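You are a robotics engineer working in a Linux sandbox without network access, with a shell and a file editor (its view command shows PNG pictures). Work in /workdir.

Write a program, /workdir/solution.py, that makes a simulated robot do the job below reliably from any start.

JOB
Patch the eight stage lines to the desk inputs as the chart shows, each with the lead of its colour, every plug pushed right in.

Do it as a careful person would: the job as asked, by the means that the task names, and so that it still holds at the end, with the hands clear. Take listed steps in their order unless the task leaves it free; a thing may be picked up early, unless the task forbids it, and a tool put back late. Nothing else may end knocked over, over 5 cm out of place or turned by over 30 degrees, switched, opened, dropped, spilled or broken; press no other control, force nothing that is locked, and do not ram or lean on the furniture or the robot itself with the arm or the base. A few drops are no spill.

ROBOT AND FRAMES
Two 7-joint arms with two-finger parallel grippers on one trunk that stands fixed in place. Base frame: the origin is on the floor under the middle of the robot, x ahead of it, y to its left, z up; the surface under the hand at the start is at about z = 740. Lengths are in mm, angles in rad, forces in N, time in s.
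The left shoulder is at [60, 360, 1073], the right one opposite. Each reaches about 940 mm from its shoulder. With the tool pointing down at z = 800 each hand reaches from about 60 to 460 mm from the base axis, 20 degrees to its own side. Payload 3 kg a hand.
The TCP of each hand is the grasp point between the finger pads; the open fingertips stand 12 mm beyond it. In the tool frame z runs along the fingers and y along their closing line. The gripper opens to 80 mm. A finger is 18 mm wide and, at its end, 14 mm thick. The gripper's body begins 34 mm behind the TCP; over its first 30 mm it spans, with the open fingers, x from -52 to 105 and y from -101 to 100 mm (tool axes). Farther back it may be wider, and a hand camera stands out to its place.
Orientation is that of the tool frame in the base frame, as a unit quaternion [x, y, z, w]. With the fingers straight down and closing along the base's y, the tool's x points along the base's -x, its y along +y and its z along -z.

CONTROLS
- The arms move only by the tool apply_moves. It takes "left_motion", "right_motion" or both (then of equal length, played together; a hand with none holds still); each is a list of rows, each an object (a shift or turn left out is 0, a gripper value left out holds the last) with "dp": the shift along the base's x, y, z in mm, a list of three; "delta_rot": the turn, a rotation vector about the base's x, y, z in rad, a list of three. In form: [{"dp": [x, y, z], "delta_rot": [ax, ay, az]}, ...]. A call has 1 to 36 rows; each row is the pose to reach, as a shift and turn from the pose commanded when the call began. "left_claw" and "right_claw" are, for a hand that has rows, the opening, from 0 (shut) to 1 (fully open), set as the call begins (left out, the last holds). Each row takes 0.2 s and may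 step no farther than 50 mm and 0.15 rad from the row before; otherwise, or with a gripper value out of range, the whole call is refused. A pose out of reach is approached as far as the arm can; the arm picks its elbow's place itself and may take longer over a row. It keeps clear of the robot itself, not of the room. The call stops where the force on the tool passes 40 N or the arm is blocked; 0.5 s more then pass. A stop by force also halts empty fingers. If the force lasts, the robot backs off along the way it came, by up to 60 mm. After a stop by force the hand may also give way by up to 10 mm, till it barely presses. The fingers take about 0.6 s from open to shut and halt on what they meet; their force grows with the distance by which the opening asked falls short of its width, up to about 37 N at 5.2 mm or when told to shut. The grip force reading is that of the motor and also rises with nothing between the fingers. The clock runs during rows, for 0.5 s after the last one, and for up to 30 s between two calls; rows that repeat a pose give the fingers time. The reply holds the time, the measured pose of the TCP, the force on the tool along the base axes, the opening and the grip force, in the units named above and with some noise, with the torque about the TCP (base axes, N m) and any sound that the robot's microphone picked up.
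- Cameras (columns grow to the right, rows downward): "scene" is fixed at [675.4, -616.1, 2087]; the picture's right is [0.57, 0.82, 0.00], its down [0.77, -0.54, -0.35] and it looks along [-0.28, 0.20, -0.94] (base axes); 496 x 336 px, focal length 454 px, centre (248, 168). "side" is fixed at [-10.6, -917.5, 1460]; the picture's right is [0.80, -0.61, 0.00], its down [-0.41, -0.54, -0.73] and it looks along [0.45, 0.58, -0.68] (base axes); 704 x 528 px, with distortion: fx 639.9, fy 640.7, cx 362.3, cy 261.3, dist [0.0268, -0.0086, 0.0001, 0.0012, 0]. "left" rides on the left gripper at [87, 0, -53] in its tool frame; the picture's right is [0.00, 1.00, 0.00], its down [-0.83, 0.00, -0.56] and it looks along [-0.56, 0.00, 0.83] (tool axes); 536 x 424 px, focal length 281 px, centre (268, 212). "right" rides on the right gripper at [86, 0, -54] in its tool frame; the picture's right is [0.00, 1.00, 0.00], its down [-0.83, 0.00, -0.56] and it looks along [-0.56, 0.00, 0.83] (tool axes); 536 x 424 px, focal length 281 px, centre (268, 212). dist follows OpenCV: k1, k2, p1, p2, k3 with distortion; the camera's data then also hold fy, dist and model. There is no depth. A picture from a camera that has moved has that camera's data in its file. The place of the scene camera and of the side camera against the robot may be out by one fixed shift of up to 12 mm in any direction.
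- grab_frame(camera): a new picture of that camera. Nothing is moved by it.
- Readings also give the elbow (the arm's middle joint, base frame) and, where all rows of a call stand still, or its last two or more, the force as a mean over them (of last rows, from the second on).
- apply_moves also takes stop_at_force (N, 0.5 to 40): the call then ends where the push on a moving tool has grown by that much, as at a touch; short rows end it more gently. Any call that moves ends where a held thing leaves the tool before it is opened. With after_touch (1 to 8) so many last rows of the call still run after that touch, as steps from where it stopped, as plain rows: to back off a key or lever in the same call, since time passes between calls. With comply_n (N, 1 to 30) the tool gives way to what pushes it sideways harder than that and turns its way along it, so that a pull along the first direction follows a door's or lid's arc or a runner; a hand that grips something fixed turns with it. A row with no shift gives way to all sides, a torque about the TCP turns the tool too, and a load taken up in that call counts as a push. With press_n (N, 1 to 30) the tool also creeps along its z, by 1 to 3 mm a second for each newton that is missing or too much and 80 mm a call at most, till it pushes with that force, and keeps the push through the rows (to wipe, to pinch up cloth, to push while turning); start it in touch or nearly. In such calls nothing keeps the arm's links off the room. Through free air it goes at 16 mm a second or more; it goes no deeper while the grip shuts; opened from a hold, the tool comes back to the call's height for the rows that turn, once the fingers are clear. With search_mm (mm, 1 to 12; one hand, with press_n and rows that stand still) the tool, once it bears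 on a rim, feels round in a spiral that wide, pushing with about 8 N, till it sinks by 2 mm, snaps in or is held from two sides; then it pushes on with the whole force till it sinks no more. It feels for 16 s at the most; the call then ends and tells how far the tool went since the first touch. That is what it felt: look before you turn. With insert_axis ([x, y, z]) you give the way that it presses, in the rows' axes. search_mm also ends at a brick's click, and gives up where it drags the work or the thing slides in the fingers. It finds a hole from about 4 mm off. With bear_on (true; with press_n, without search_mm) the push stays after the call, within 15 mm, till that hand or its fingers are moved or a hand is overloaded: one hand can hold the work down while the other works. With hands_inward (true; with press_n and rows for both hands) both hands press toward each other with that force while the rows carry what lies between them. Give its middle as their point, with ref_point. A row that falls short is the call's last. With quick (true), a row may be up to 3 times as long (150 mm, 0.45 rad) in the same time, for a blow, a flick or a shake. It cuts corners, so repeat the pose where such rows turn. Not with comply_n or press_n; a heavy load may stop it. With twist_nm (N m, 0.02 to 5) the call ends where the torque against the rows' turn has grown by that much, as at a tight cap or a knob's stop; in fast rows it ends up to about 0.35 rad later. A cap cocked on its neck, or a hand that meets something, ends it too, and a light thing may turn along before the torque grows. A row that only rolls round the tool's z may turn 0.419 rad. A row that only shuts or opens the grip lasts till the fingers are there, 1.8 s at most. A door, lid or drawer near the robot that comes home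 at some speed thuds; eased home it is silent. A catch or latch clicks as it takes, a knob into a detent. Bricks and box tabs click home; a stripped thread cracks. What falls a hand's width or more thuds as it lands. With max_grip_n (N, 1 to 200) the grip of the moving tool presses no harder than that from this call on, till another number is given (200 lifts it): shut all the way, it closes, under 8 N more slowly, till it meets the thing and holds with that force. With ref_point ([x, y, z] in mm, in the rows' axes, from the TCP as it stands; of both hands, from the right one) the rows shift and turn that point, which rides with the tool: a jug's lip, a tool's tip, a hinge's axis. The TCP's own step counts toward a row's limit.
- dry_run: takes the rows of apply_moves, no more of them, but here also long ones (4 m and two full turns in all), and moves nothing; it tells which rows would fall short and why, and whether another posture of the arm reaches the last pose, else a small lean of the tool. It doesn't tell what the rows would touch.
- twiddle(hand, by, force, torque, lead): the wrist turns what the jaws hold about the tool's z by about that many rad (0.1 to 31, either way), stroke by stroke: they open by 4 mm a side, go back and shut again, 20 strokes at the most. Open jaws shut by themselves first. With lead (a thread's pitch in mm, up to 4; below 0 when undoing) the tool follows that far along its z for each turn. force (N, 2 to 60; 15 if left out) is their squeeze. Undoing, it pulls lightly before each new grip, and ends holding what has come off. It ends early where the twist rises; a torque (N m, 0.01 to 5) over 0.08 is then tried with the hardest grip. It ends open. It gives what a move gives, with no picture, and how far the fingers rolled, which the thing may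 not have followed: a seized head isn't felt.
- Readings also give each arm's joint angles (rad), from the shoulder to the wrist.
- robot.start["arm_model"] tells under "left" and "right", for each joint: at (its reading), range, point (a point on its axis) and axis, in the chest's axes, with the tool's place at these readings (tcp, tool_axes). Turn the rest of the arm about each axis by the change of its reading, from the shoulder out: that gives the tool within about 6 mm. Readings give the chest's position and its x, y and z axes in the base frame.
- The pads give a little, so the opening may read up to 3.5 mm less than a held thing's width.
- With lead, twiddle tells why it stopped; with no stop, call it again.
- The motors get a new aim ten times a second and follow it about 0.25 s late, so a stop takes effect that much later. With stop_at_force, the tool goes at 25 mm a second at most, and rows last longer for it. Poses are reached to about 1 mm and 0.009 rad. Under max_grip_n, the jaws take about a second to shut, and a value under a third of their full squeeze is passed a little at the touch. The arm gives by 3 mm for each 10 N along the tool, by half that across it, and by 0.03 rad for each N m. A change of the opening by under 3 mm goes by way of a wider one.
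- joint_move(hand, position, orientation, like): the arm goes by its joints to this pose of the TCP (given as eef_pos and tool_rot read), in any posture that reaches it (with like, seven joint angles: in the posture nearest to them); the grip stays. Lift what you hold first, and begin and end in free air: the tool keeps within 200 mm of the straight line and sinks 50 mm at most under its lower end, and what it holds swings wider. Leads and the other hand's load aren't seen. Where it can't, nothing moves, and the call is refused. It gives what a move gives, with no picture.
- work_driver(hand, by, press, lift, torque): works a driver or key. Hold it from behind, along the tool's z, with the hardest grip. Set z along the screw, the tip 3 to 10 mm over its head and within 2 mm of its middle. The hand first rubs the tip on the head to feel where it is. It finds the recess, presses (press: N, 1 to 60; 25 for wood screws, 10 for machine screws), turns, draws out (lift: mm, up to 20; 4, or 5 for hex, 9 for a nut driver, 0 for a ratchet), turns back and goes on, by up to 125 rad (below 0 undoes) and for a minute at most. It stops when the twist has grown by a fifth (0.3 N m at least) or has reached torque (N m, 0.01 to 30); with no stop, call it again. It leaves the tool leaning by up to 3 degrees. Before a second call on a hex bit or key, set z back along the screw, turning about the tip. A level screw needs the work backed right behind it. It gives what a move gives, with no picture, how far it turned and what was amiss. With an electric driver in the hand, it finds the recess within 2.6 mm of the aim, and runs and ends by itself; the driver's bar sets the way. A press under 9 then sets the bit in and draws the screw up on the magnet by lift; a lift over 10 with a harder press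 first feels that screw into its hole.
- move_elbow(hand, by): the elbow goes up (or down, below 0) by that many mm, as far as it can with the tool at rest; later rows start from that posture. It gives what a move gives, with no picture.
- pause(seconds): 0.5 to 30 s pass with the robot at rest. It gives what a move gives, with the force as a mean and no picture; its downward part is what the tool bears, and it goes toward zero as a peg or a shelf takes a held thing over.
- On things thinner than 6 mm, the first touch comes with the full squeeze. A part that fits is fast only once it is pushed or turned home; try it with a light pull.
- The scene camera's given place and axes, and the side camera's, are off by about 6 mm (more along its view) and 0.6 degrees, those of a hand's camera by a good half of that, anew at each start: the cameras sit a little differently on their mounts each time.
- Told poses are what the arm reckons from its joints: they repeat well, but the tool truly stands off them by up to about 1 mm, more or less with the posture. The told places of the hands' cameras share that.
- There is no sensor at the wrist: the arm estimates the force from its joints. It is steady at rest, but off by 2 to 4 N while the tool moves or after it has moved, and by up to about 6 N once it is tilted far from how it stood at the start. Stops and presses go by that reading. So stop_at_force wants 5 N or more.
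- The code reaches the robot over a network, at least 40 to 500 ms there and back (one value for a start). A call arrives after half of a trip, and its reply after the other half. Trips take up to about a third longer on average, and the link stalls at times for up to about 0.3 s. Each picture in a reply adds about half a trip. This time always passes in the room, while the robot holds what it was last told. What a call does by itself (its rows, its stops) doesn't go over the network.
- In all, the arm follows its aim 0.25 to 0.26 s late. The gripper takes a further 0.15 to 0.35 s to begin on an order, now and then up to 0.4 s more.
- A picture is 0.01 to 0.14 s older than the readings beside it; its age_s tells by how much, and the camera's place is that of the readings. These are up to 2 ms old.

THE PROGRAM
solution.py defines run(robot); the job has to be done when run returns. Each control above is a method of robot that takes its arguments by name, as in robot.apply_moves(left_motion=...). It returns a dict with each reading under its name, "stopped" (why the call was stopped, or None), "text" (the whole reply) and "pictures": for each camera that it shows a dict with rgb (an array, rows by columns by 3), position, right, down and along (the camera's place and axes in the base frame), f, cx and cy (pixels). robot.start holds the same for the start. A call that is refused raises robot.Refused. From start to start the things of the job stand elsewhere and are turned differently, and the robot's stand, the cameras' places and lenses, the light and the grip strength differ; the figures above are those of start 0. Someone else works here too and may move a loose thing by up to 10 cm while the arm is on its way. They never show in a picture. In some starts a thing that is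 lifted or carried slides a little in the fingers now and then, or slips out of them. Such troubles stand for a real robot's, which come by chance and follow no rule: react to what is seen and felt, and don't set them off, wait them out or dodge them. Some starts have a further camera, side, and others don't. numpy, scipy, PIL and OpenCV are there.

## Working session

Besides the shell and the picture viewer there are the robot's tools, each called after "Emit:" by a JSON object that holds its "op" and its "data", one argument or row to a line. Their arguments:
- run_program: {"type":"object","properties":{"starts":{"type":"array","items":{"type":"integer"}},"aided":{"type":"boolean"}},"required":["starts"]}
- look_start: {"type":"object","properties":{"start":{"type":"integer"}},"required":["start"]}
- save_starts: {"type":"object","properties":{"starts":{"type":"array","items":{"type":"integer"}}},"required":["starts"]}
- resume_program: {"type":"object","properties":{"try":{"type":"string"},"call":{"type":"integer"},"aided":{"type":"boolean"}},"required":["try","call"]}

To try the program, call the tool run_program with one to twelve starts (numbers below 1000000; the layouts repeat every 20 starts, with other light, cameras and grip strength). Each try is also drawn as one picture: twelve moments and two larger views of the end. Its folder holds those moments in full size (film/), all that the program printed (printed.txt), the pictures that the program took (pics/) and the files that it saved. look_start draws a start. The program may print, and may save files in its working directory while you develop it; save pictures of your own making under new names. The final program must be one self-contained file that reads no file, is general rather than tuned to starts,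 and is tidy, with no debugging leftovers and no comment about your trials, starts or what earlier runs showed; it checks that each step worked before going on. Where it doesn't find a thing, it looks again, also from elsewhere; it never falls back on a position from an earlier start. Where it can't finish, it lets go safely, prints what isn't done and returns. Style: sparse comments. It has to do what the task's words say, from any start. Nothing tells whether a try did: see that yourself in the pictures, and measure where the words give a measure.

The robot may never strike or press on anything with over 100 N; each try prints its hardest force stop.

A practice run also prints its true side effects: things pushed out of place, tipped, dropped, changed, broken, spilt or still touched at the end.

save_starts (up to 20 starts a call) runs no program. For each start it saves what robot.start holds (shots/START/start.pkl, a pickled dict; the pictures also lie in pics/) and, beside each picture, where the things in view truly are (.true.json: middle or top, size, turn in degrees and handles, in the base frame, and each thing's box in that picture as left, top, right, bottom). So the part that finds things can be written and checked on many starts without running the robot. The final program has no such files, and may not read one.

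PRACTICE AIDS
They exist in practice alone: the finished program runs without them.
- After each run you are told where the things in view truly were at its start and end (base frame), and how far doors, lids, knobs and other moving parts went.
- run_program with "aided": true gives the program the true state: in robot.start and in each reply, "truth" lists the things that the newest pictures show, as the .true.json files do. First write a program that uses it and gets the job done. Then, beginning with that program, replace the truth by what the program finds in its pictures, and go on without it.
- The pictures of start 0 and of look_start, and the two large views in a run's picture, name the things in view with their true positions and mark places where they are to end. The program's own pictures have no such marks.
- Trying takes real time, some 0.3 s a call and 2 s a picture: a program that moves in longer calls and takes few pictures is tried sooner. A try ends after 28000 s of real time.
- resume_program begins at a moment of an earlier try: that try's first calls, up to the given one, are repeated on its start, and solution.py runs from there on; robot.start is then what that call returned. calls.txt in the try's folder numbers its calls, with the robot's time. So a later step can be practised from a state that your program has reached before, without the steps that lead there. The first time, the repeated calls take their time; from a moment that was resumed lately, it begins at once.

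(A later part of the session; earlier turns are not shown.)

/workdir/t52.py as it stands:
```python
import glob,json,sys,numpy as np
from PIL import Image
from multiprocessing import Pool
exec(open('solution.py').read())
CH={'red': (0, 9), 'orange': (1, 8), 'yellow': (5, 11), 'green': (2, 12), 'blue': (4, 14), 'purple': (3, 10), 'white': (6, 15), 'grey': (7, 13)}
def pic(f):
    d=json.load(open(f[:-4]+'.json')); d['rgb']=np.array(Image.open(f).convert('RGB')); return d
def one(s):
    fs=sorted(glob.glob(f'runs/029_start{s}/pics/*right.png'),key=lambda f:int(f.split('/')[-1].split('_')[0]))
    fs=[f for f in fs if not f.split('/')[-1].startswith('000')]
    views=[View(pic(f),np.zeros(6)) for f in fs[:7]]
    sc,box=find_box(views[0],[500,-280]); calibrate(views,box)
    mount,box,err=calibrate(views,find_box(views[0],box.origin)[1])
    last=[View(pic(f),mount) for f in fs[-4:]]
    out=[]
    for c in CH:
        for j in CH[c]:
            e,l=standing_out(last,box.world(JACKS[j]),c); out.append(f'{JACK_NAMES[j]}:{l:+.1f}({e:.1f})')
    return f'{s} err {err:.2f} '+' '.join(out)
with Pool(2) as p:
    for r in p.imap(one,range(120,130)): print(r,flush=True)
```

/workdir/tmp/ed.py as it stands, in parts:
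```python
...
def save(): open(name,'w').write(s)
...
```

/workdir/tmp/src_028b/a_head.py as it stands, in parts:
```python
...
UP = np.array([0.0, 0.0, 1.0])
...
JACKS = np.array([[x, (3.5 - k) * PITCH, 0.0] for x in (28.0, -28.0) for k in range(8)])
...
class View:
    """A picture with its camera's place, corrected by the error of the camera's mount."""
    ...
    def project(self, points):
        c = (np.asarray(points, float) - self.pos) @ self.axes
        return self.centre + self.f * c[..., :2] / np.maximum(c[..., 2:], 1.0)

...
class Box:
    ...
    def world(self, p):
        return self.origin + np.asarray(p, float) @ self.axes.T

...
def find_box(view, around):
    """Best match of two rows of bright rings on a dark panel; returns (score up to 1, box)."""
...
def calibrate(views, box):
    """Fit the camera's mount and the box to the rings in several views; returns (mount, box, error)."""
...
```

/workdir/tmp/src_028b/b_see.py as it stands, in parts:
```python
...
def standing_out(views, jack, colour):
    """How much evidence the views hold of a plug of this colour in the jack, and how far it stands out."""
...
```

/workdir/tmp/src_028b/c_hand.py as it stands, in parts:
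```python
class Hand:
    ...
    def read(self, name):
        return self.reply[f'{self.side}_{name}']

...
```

View /workdir/runs/029_start122/film.png

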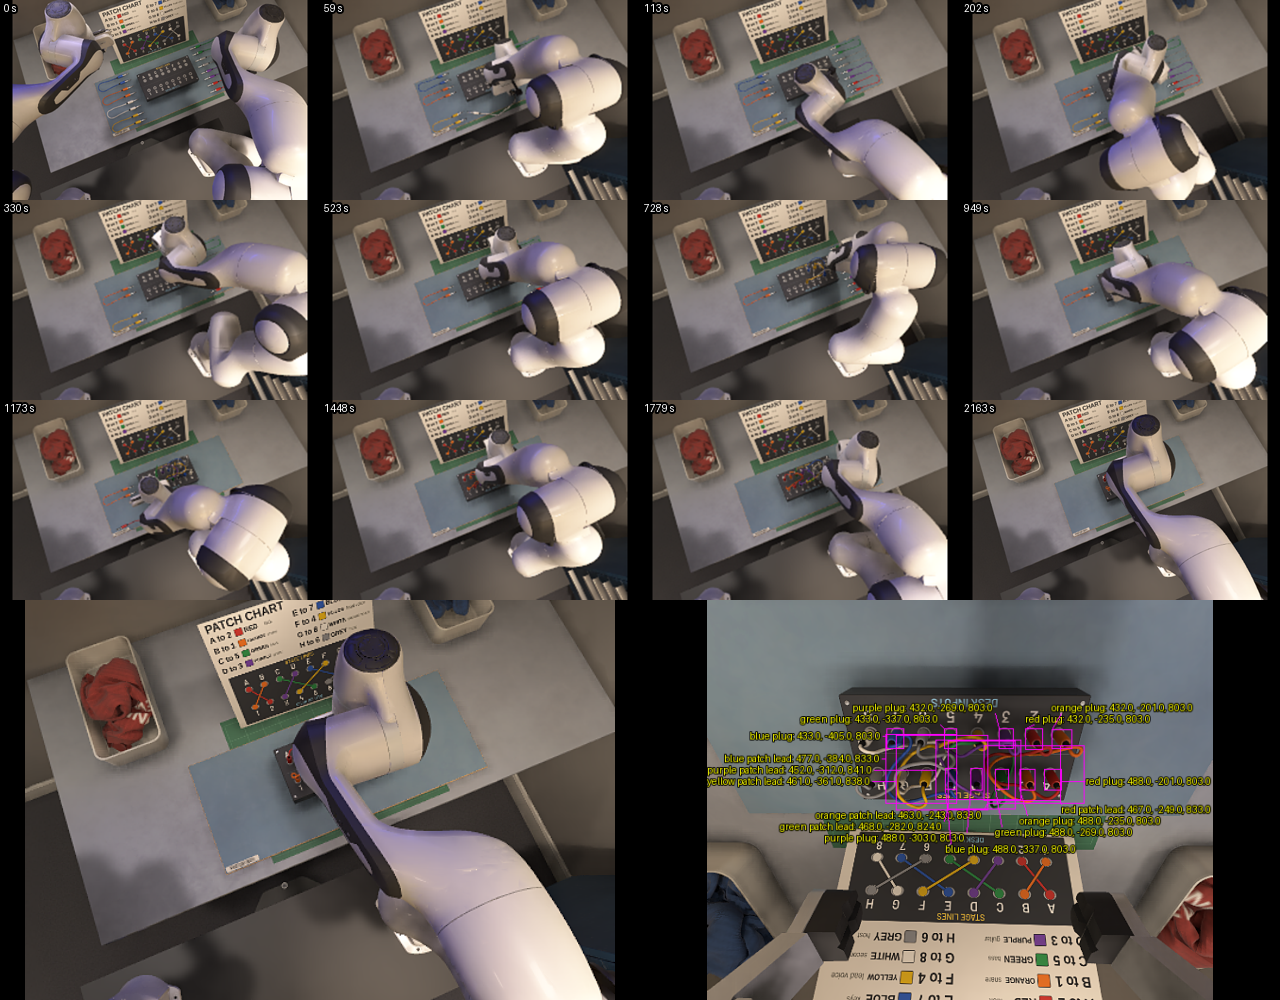

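```bash
cd /workdir && sed -i 's/fs\[-4:\]/fs[-9:]/; s/for c in CH:/for c in ("yellow","white","grey"):/' t52.py && timeout 40 python3 t52.py; python3 - <<'EOF'
import glob
from PIL import Image, ImageDraw
W=Image.new('RGB',(536*4,424*3))
for k,s in enumerate(range(120,130)):
    fs=sorted(glob.glob(f'runs/029_start{s}/pics/*right.png'),key=lambda f:int(f.split('/')[-1].split('_')[0]))
    im=Image.open(fs[-1]).convert('RGB'); ImageDraw.Draw(im).text((5,5),str(s),fill=(255,0,255)); W.paste(im,(k%4*536,k//4*424))
W.save('tmp/o.png')
EOF
head -c 600 runs/029_start126/calls.txt; cmp solution.py runs/029_start126/solution.py && echo same
```

```text
120 err 0.25 F:+0.0(0.5) 4:+1.0(1.1) G:+0.5(3.3) 8:+0.0(2.1) H:-1.0(2.2) 6:-3.0(1.9)
121 err 0.18 F:+0.5(1.2) 4:+0.0(2.8) G:+0.0(2.6) 8:+0.5(1.1) H:-1.5(0.8) 6:-2.0(1.5)
122 err 0.12 F:+8.0(0.6) 4:+1.5(1.5) G:+0.5(1.8) 8:+0.5(3.8) H:+0.5(1.8) 6:+0.5(2.1)
123 err 0.18 F:+0.5(1.7) 4:-0.5(2.5) G:+0.5(3.8) 8:+0.5(2.7) H:+0.0(3.2) 6:+0.5(2.4)
124 err 0.14 F:+0.5(3.7) 4:+1.0(3.4) G:+0.5(3.5) 8:+1.0(1.1) H:+1.0(1.7) 6:+1.0(2.0)
125 err 0.20 F:-0.5(1.0) 4:+0.0(1.3) G:+0.0(1.2) 8:+1.0(1.8) H:-3.0(1.3) 6:+1.0(0.3)
126 err 0.16 F:+0.0(0.5) 4:-4.0(0.0) G:+0.0(1.3) 8:+0.5(2.4) H:+1.5(0.4) 6:-0.5(0.7)
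127 err 0.13 F:-0.5(1.1) 4:+1.5(1.4) G:+0.5(2.5) 8:+1.0(1.5) H:-1.5(2.0) 6:-1.5(0.9)
128 err 0.14 F:-0.5(2.5) 4:-1.5(2.0) G:+0.5(3.4) 8:+1.0(1.5) H:+0.5(2.1) 6:+1.5(0.7)
129 err 0.14 F:+1.0(0.5) 4:-1.0(0.9) G:+0.0(2.7) 8:+0.5(2.3) H:-1.5(1.8) 6:-2.0(1.1)
1 4.0 s apply_moves
2 5.4 s apply_moves
3 5.5 s grab_frame
4 7.6 s apply_moves
5 7.7 s grab_frame
6 10.2 s apply_moves
7 10.3 s grab_frame
8 12.8 s apply_moves
9 12.9 s grab_frame
10 15.9 s apply_moves
11 16.1 s grab_frame
12 18.3 s apply_moves
13 18.4 s grab_frame
14 21.6 s apply_moves
15 21.7 s grab_frame
16 27.6 s apply_moves
17 27.8 s grab_frame
18 30.4 s apply_moves
19 30.5 s grab_frame
20 32.4 s apply_moves
21 37.4 s apply_moves
22 37.5 s grab_frame
23 40.6 s apply_moves
24 40.7 s grab_frame
25 42.0 s dry_run
26 47.2 s apply_moves
27 49.4 s apply_moves
28 52.6 s apply_moves
29 54.8 s appsame
```

View /workdir/tmp/o.png

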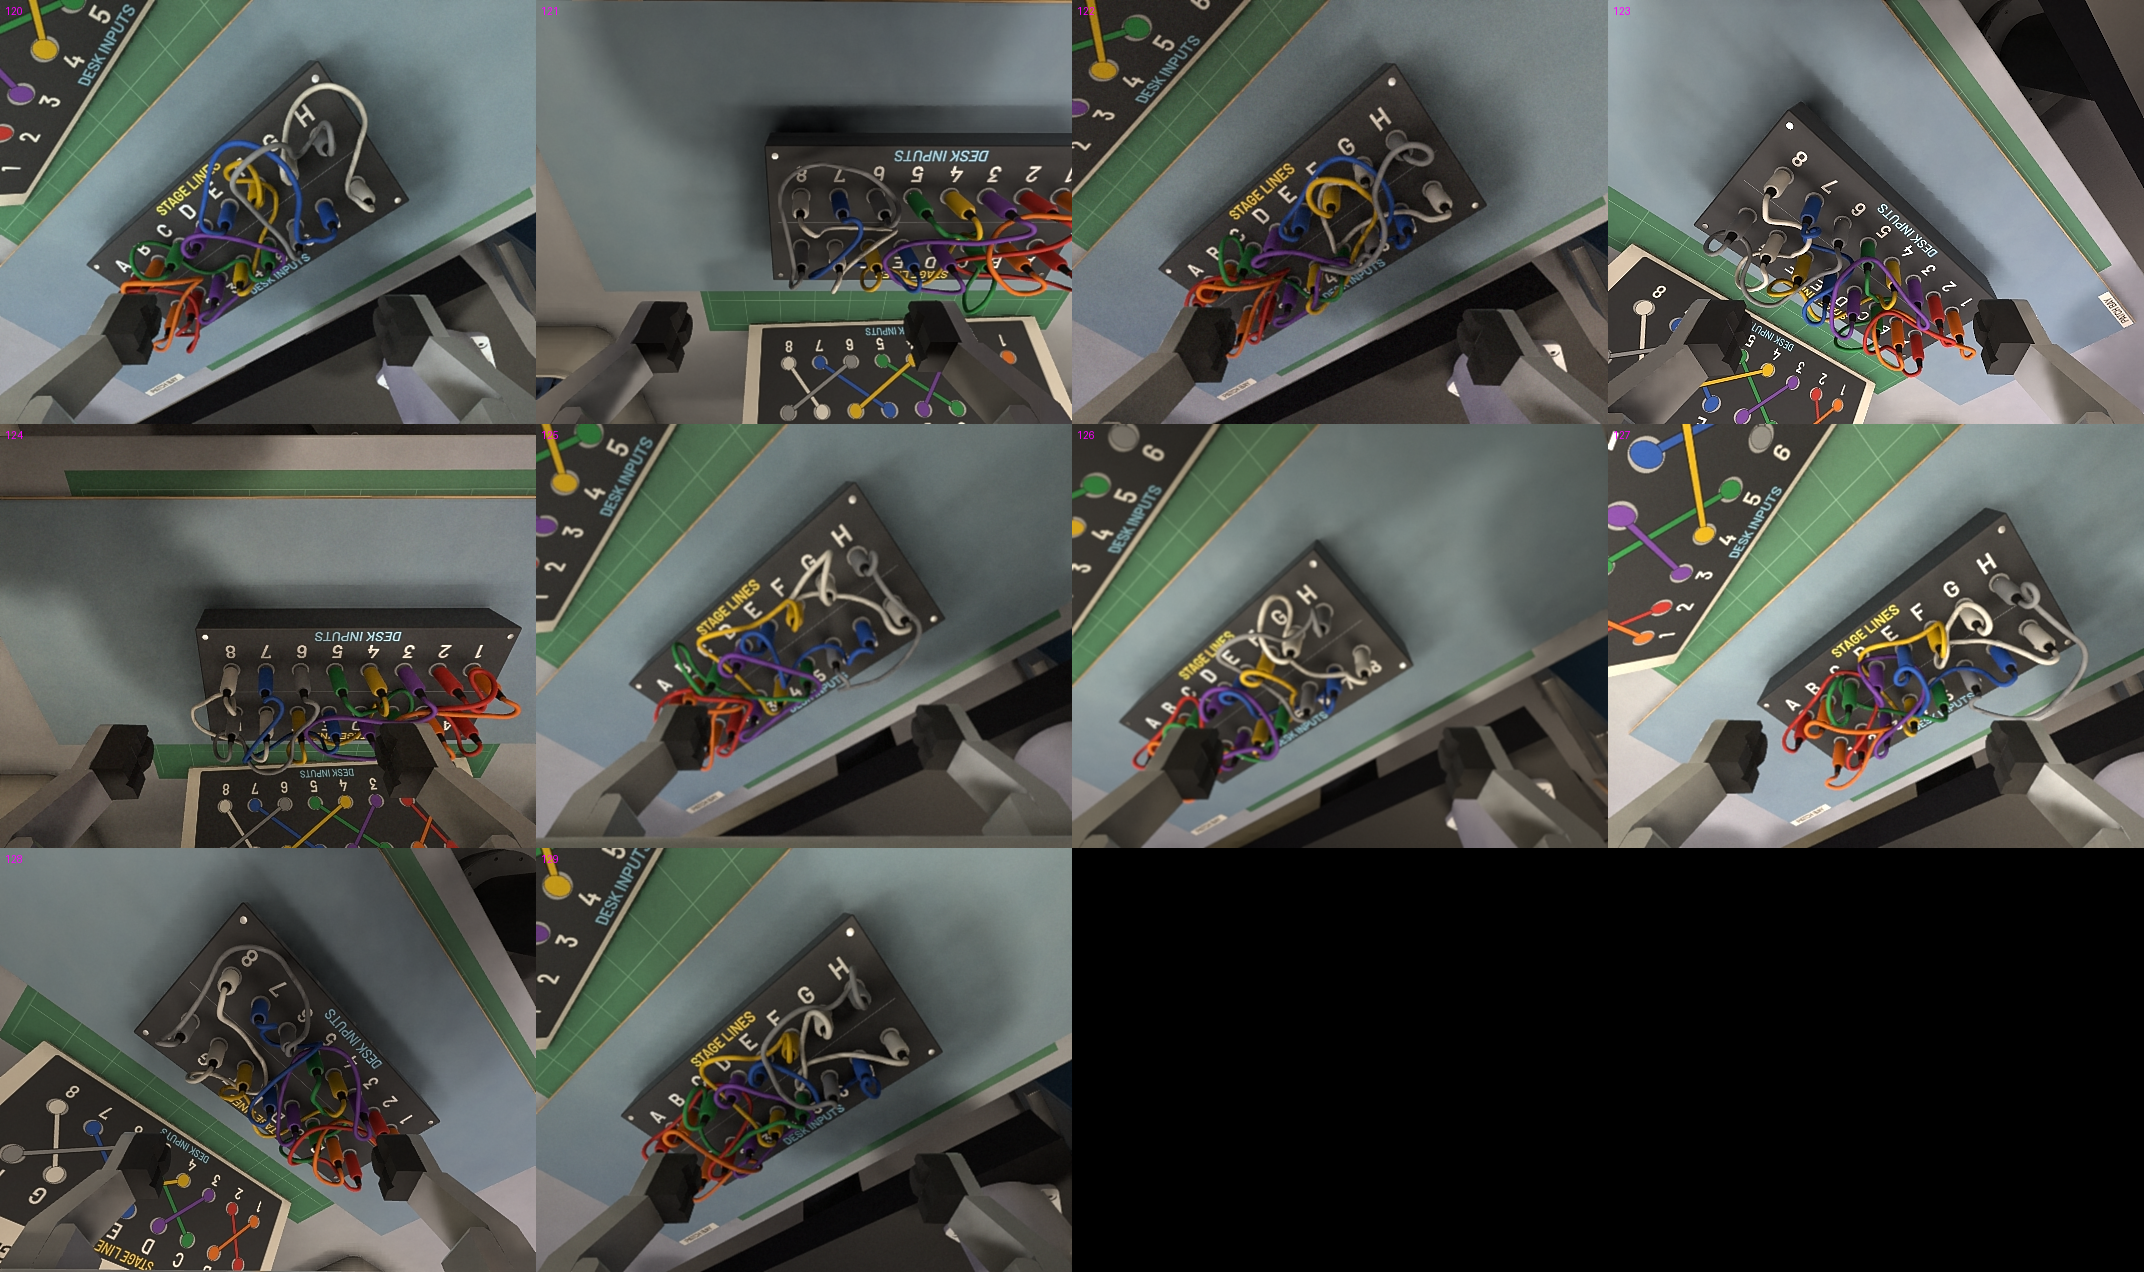

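```bash
cd /workdir && cat > t53.py <<'EOF'
exec(open('t52.py').read().split('def one')[0])
s=122
fs=sorted(glob.glob(f'runs/029_start{s}/pics/*right.png'),key=lambda f:int(f.split('/')[-1].split('_')[0]))
fs=[f for f in fs if not f.split('/')[-1].startswith('000')]
views=[View(pic(f),np.zeros(6)) for f in fs[:7]]
sc,box=find_box(views[0],[500,-280]); calibrate(views,box)
mount,box,err=calibrate(views,find_box(views[0],box.origin)[1])
tiles=[]
for f in fs[-15:]:
    v=View(pic(f),mount); J=box.world(JACKS[5])
    e,l=standing_out([v],J,'yellow'); print(f.split('/')[-1],round(e,2),l)
    uv=v.project(np.array([J,J+34*UP,J+17*UP]))
    im=cv2.getRectSubPix(v.rgb,(80,80),tuple(map(float,uv[2]))); im=cv2.resize(im,None,fx=4.5,fy=4.5,interpolation=cv2.INTER_CUBIC)
    for p in uv[:2]: cv2.circle(im,tuple(int(x) for x in (p-uv[2]+40)*4.5),2,(255,0,255),-1)
    cv2.putText(im,f"{f.split('/')[-1][:-10]} {l:+.1f} ({e:.2f})",(5,20),0,.6,(0,255,255),2); tiles.append(im)
Image.fromarray(np.vstack([np.hstack(tiles[i:i+5]) for i in (0,5,10)])).save('tmp/o.png')
EOF
timeout 40 python3 t53.py
```

```text
888_right.png 0.0 -4.0
890_right.png 0.3 0.5
892_right.png 0.0 -4.0
894_right.png 0.35 0.0
896_right.png 0.0 -4.0
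898_right.png 0.0 -4.0
900_right.png 0.44 8.5
902_right.png 0.0 -4.0
904_right.png 0.0 -4.0
906_right.png 0.0 -4.0
908_right.png 0.0 -4.0
910_right.png 0.0 -4.0
912_right.png 0.29 -0.5
914_right.png 0.0 -4.0
916_right.png 0.0 -4.0
```

View /workdir/tmp/o.png

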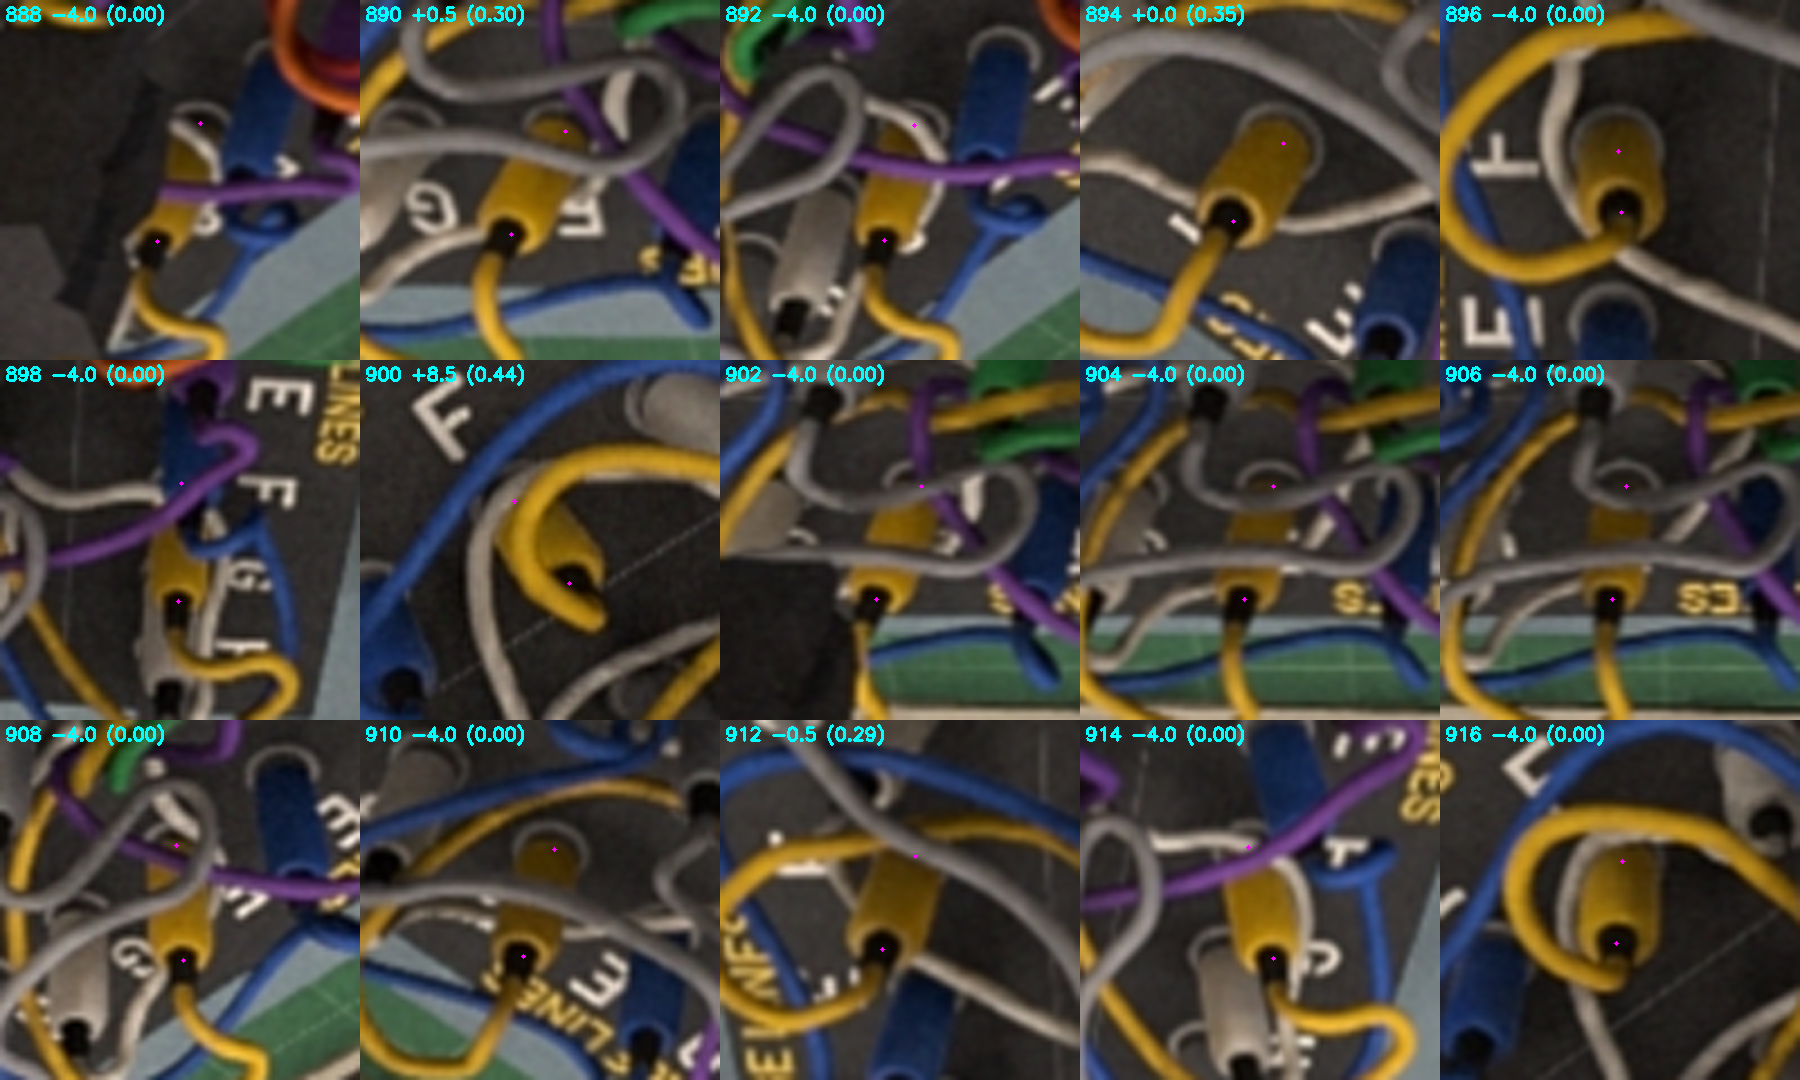

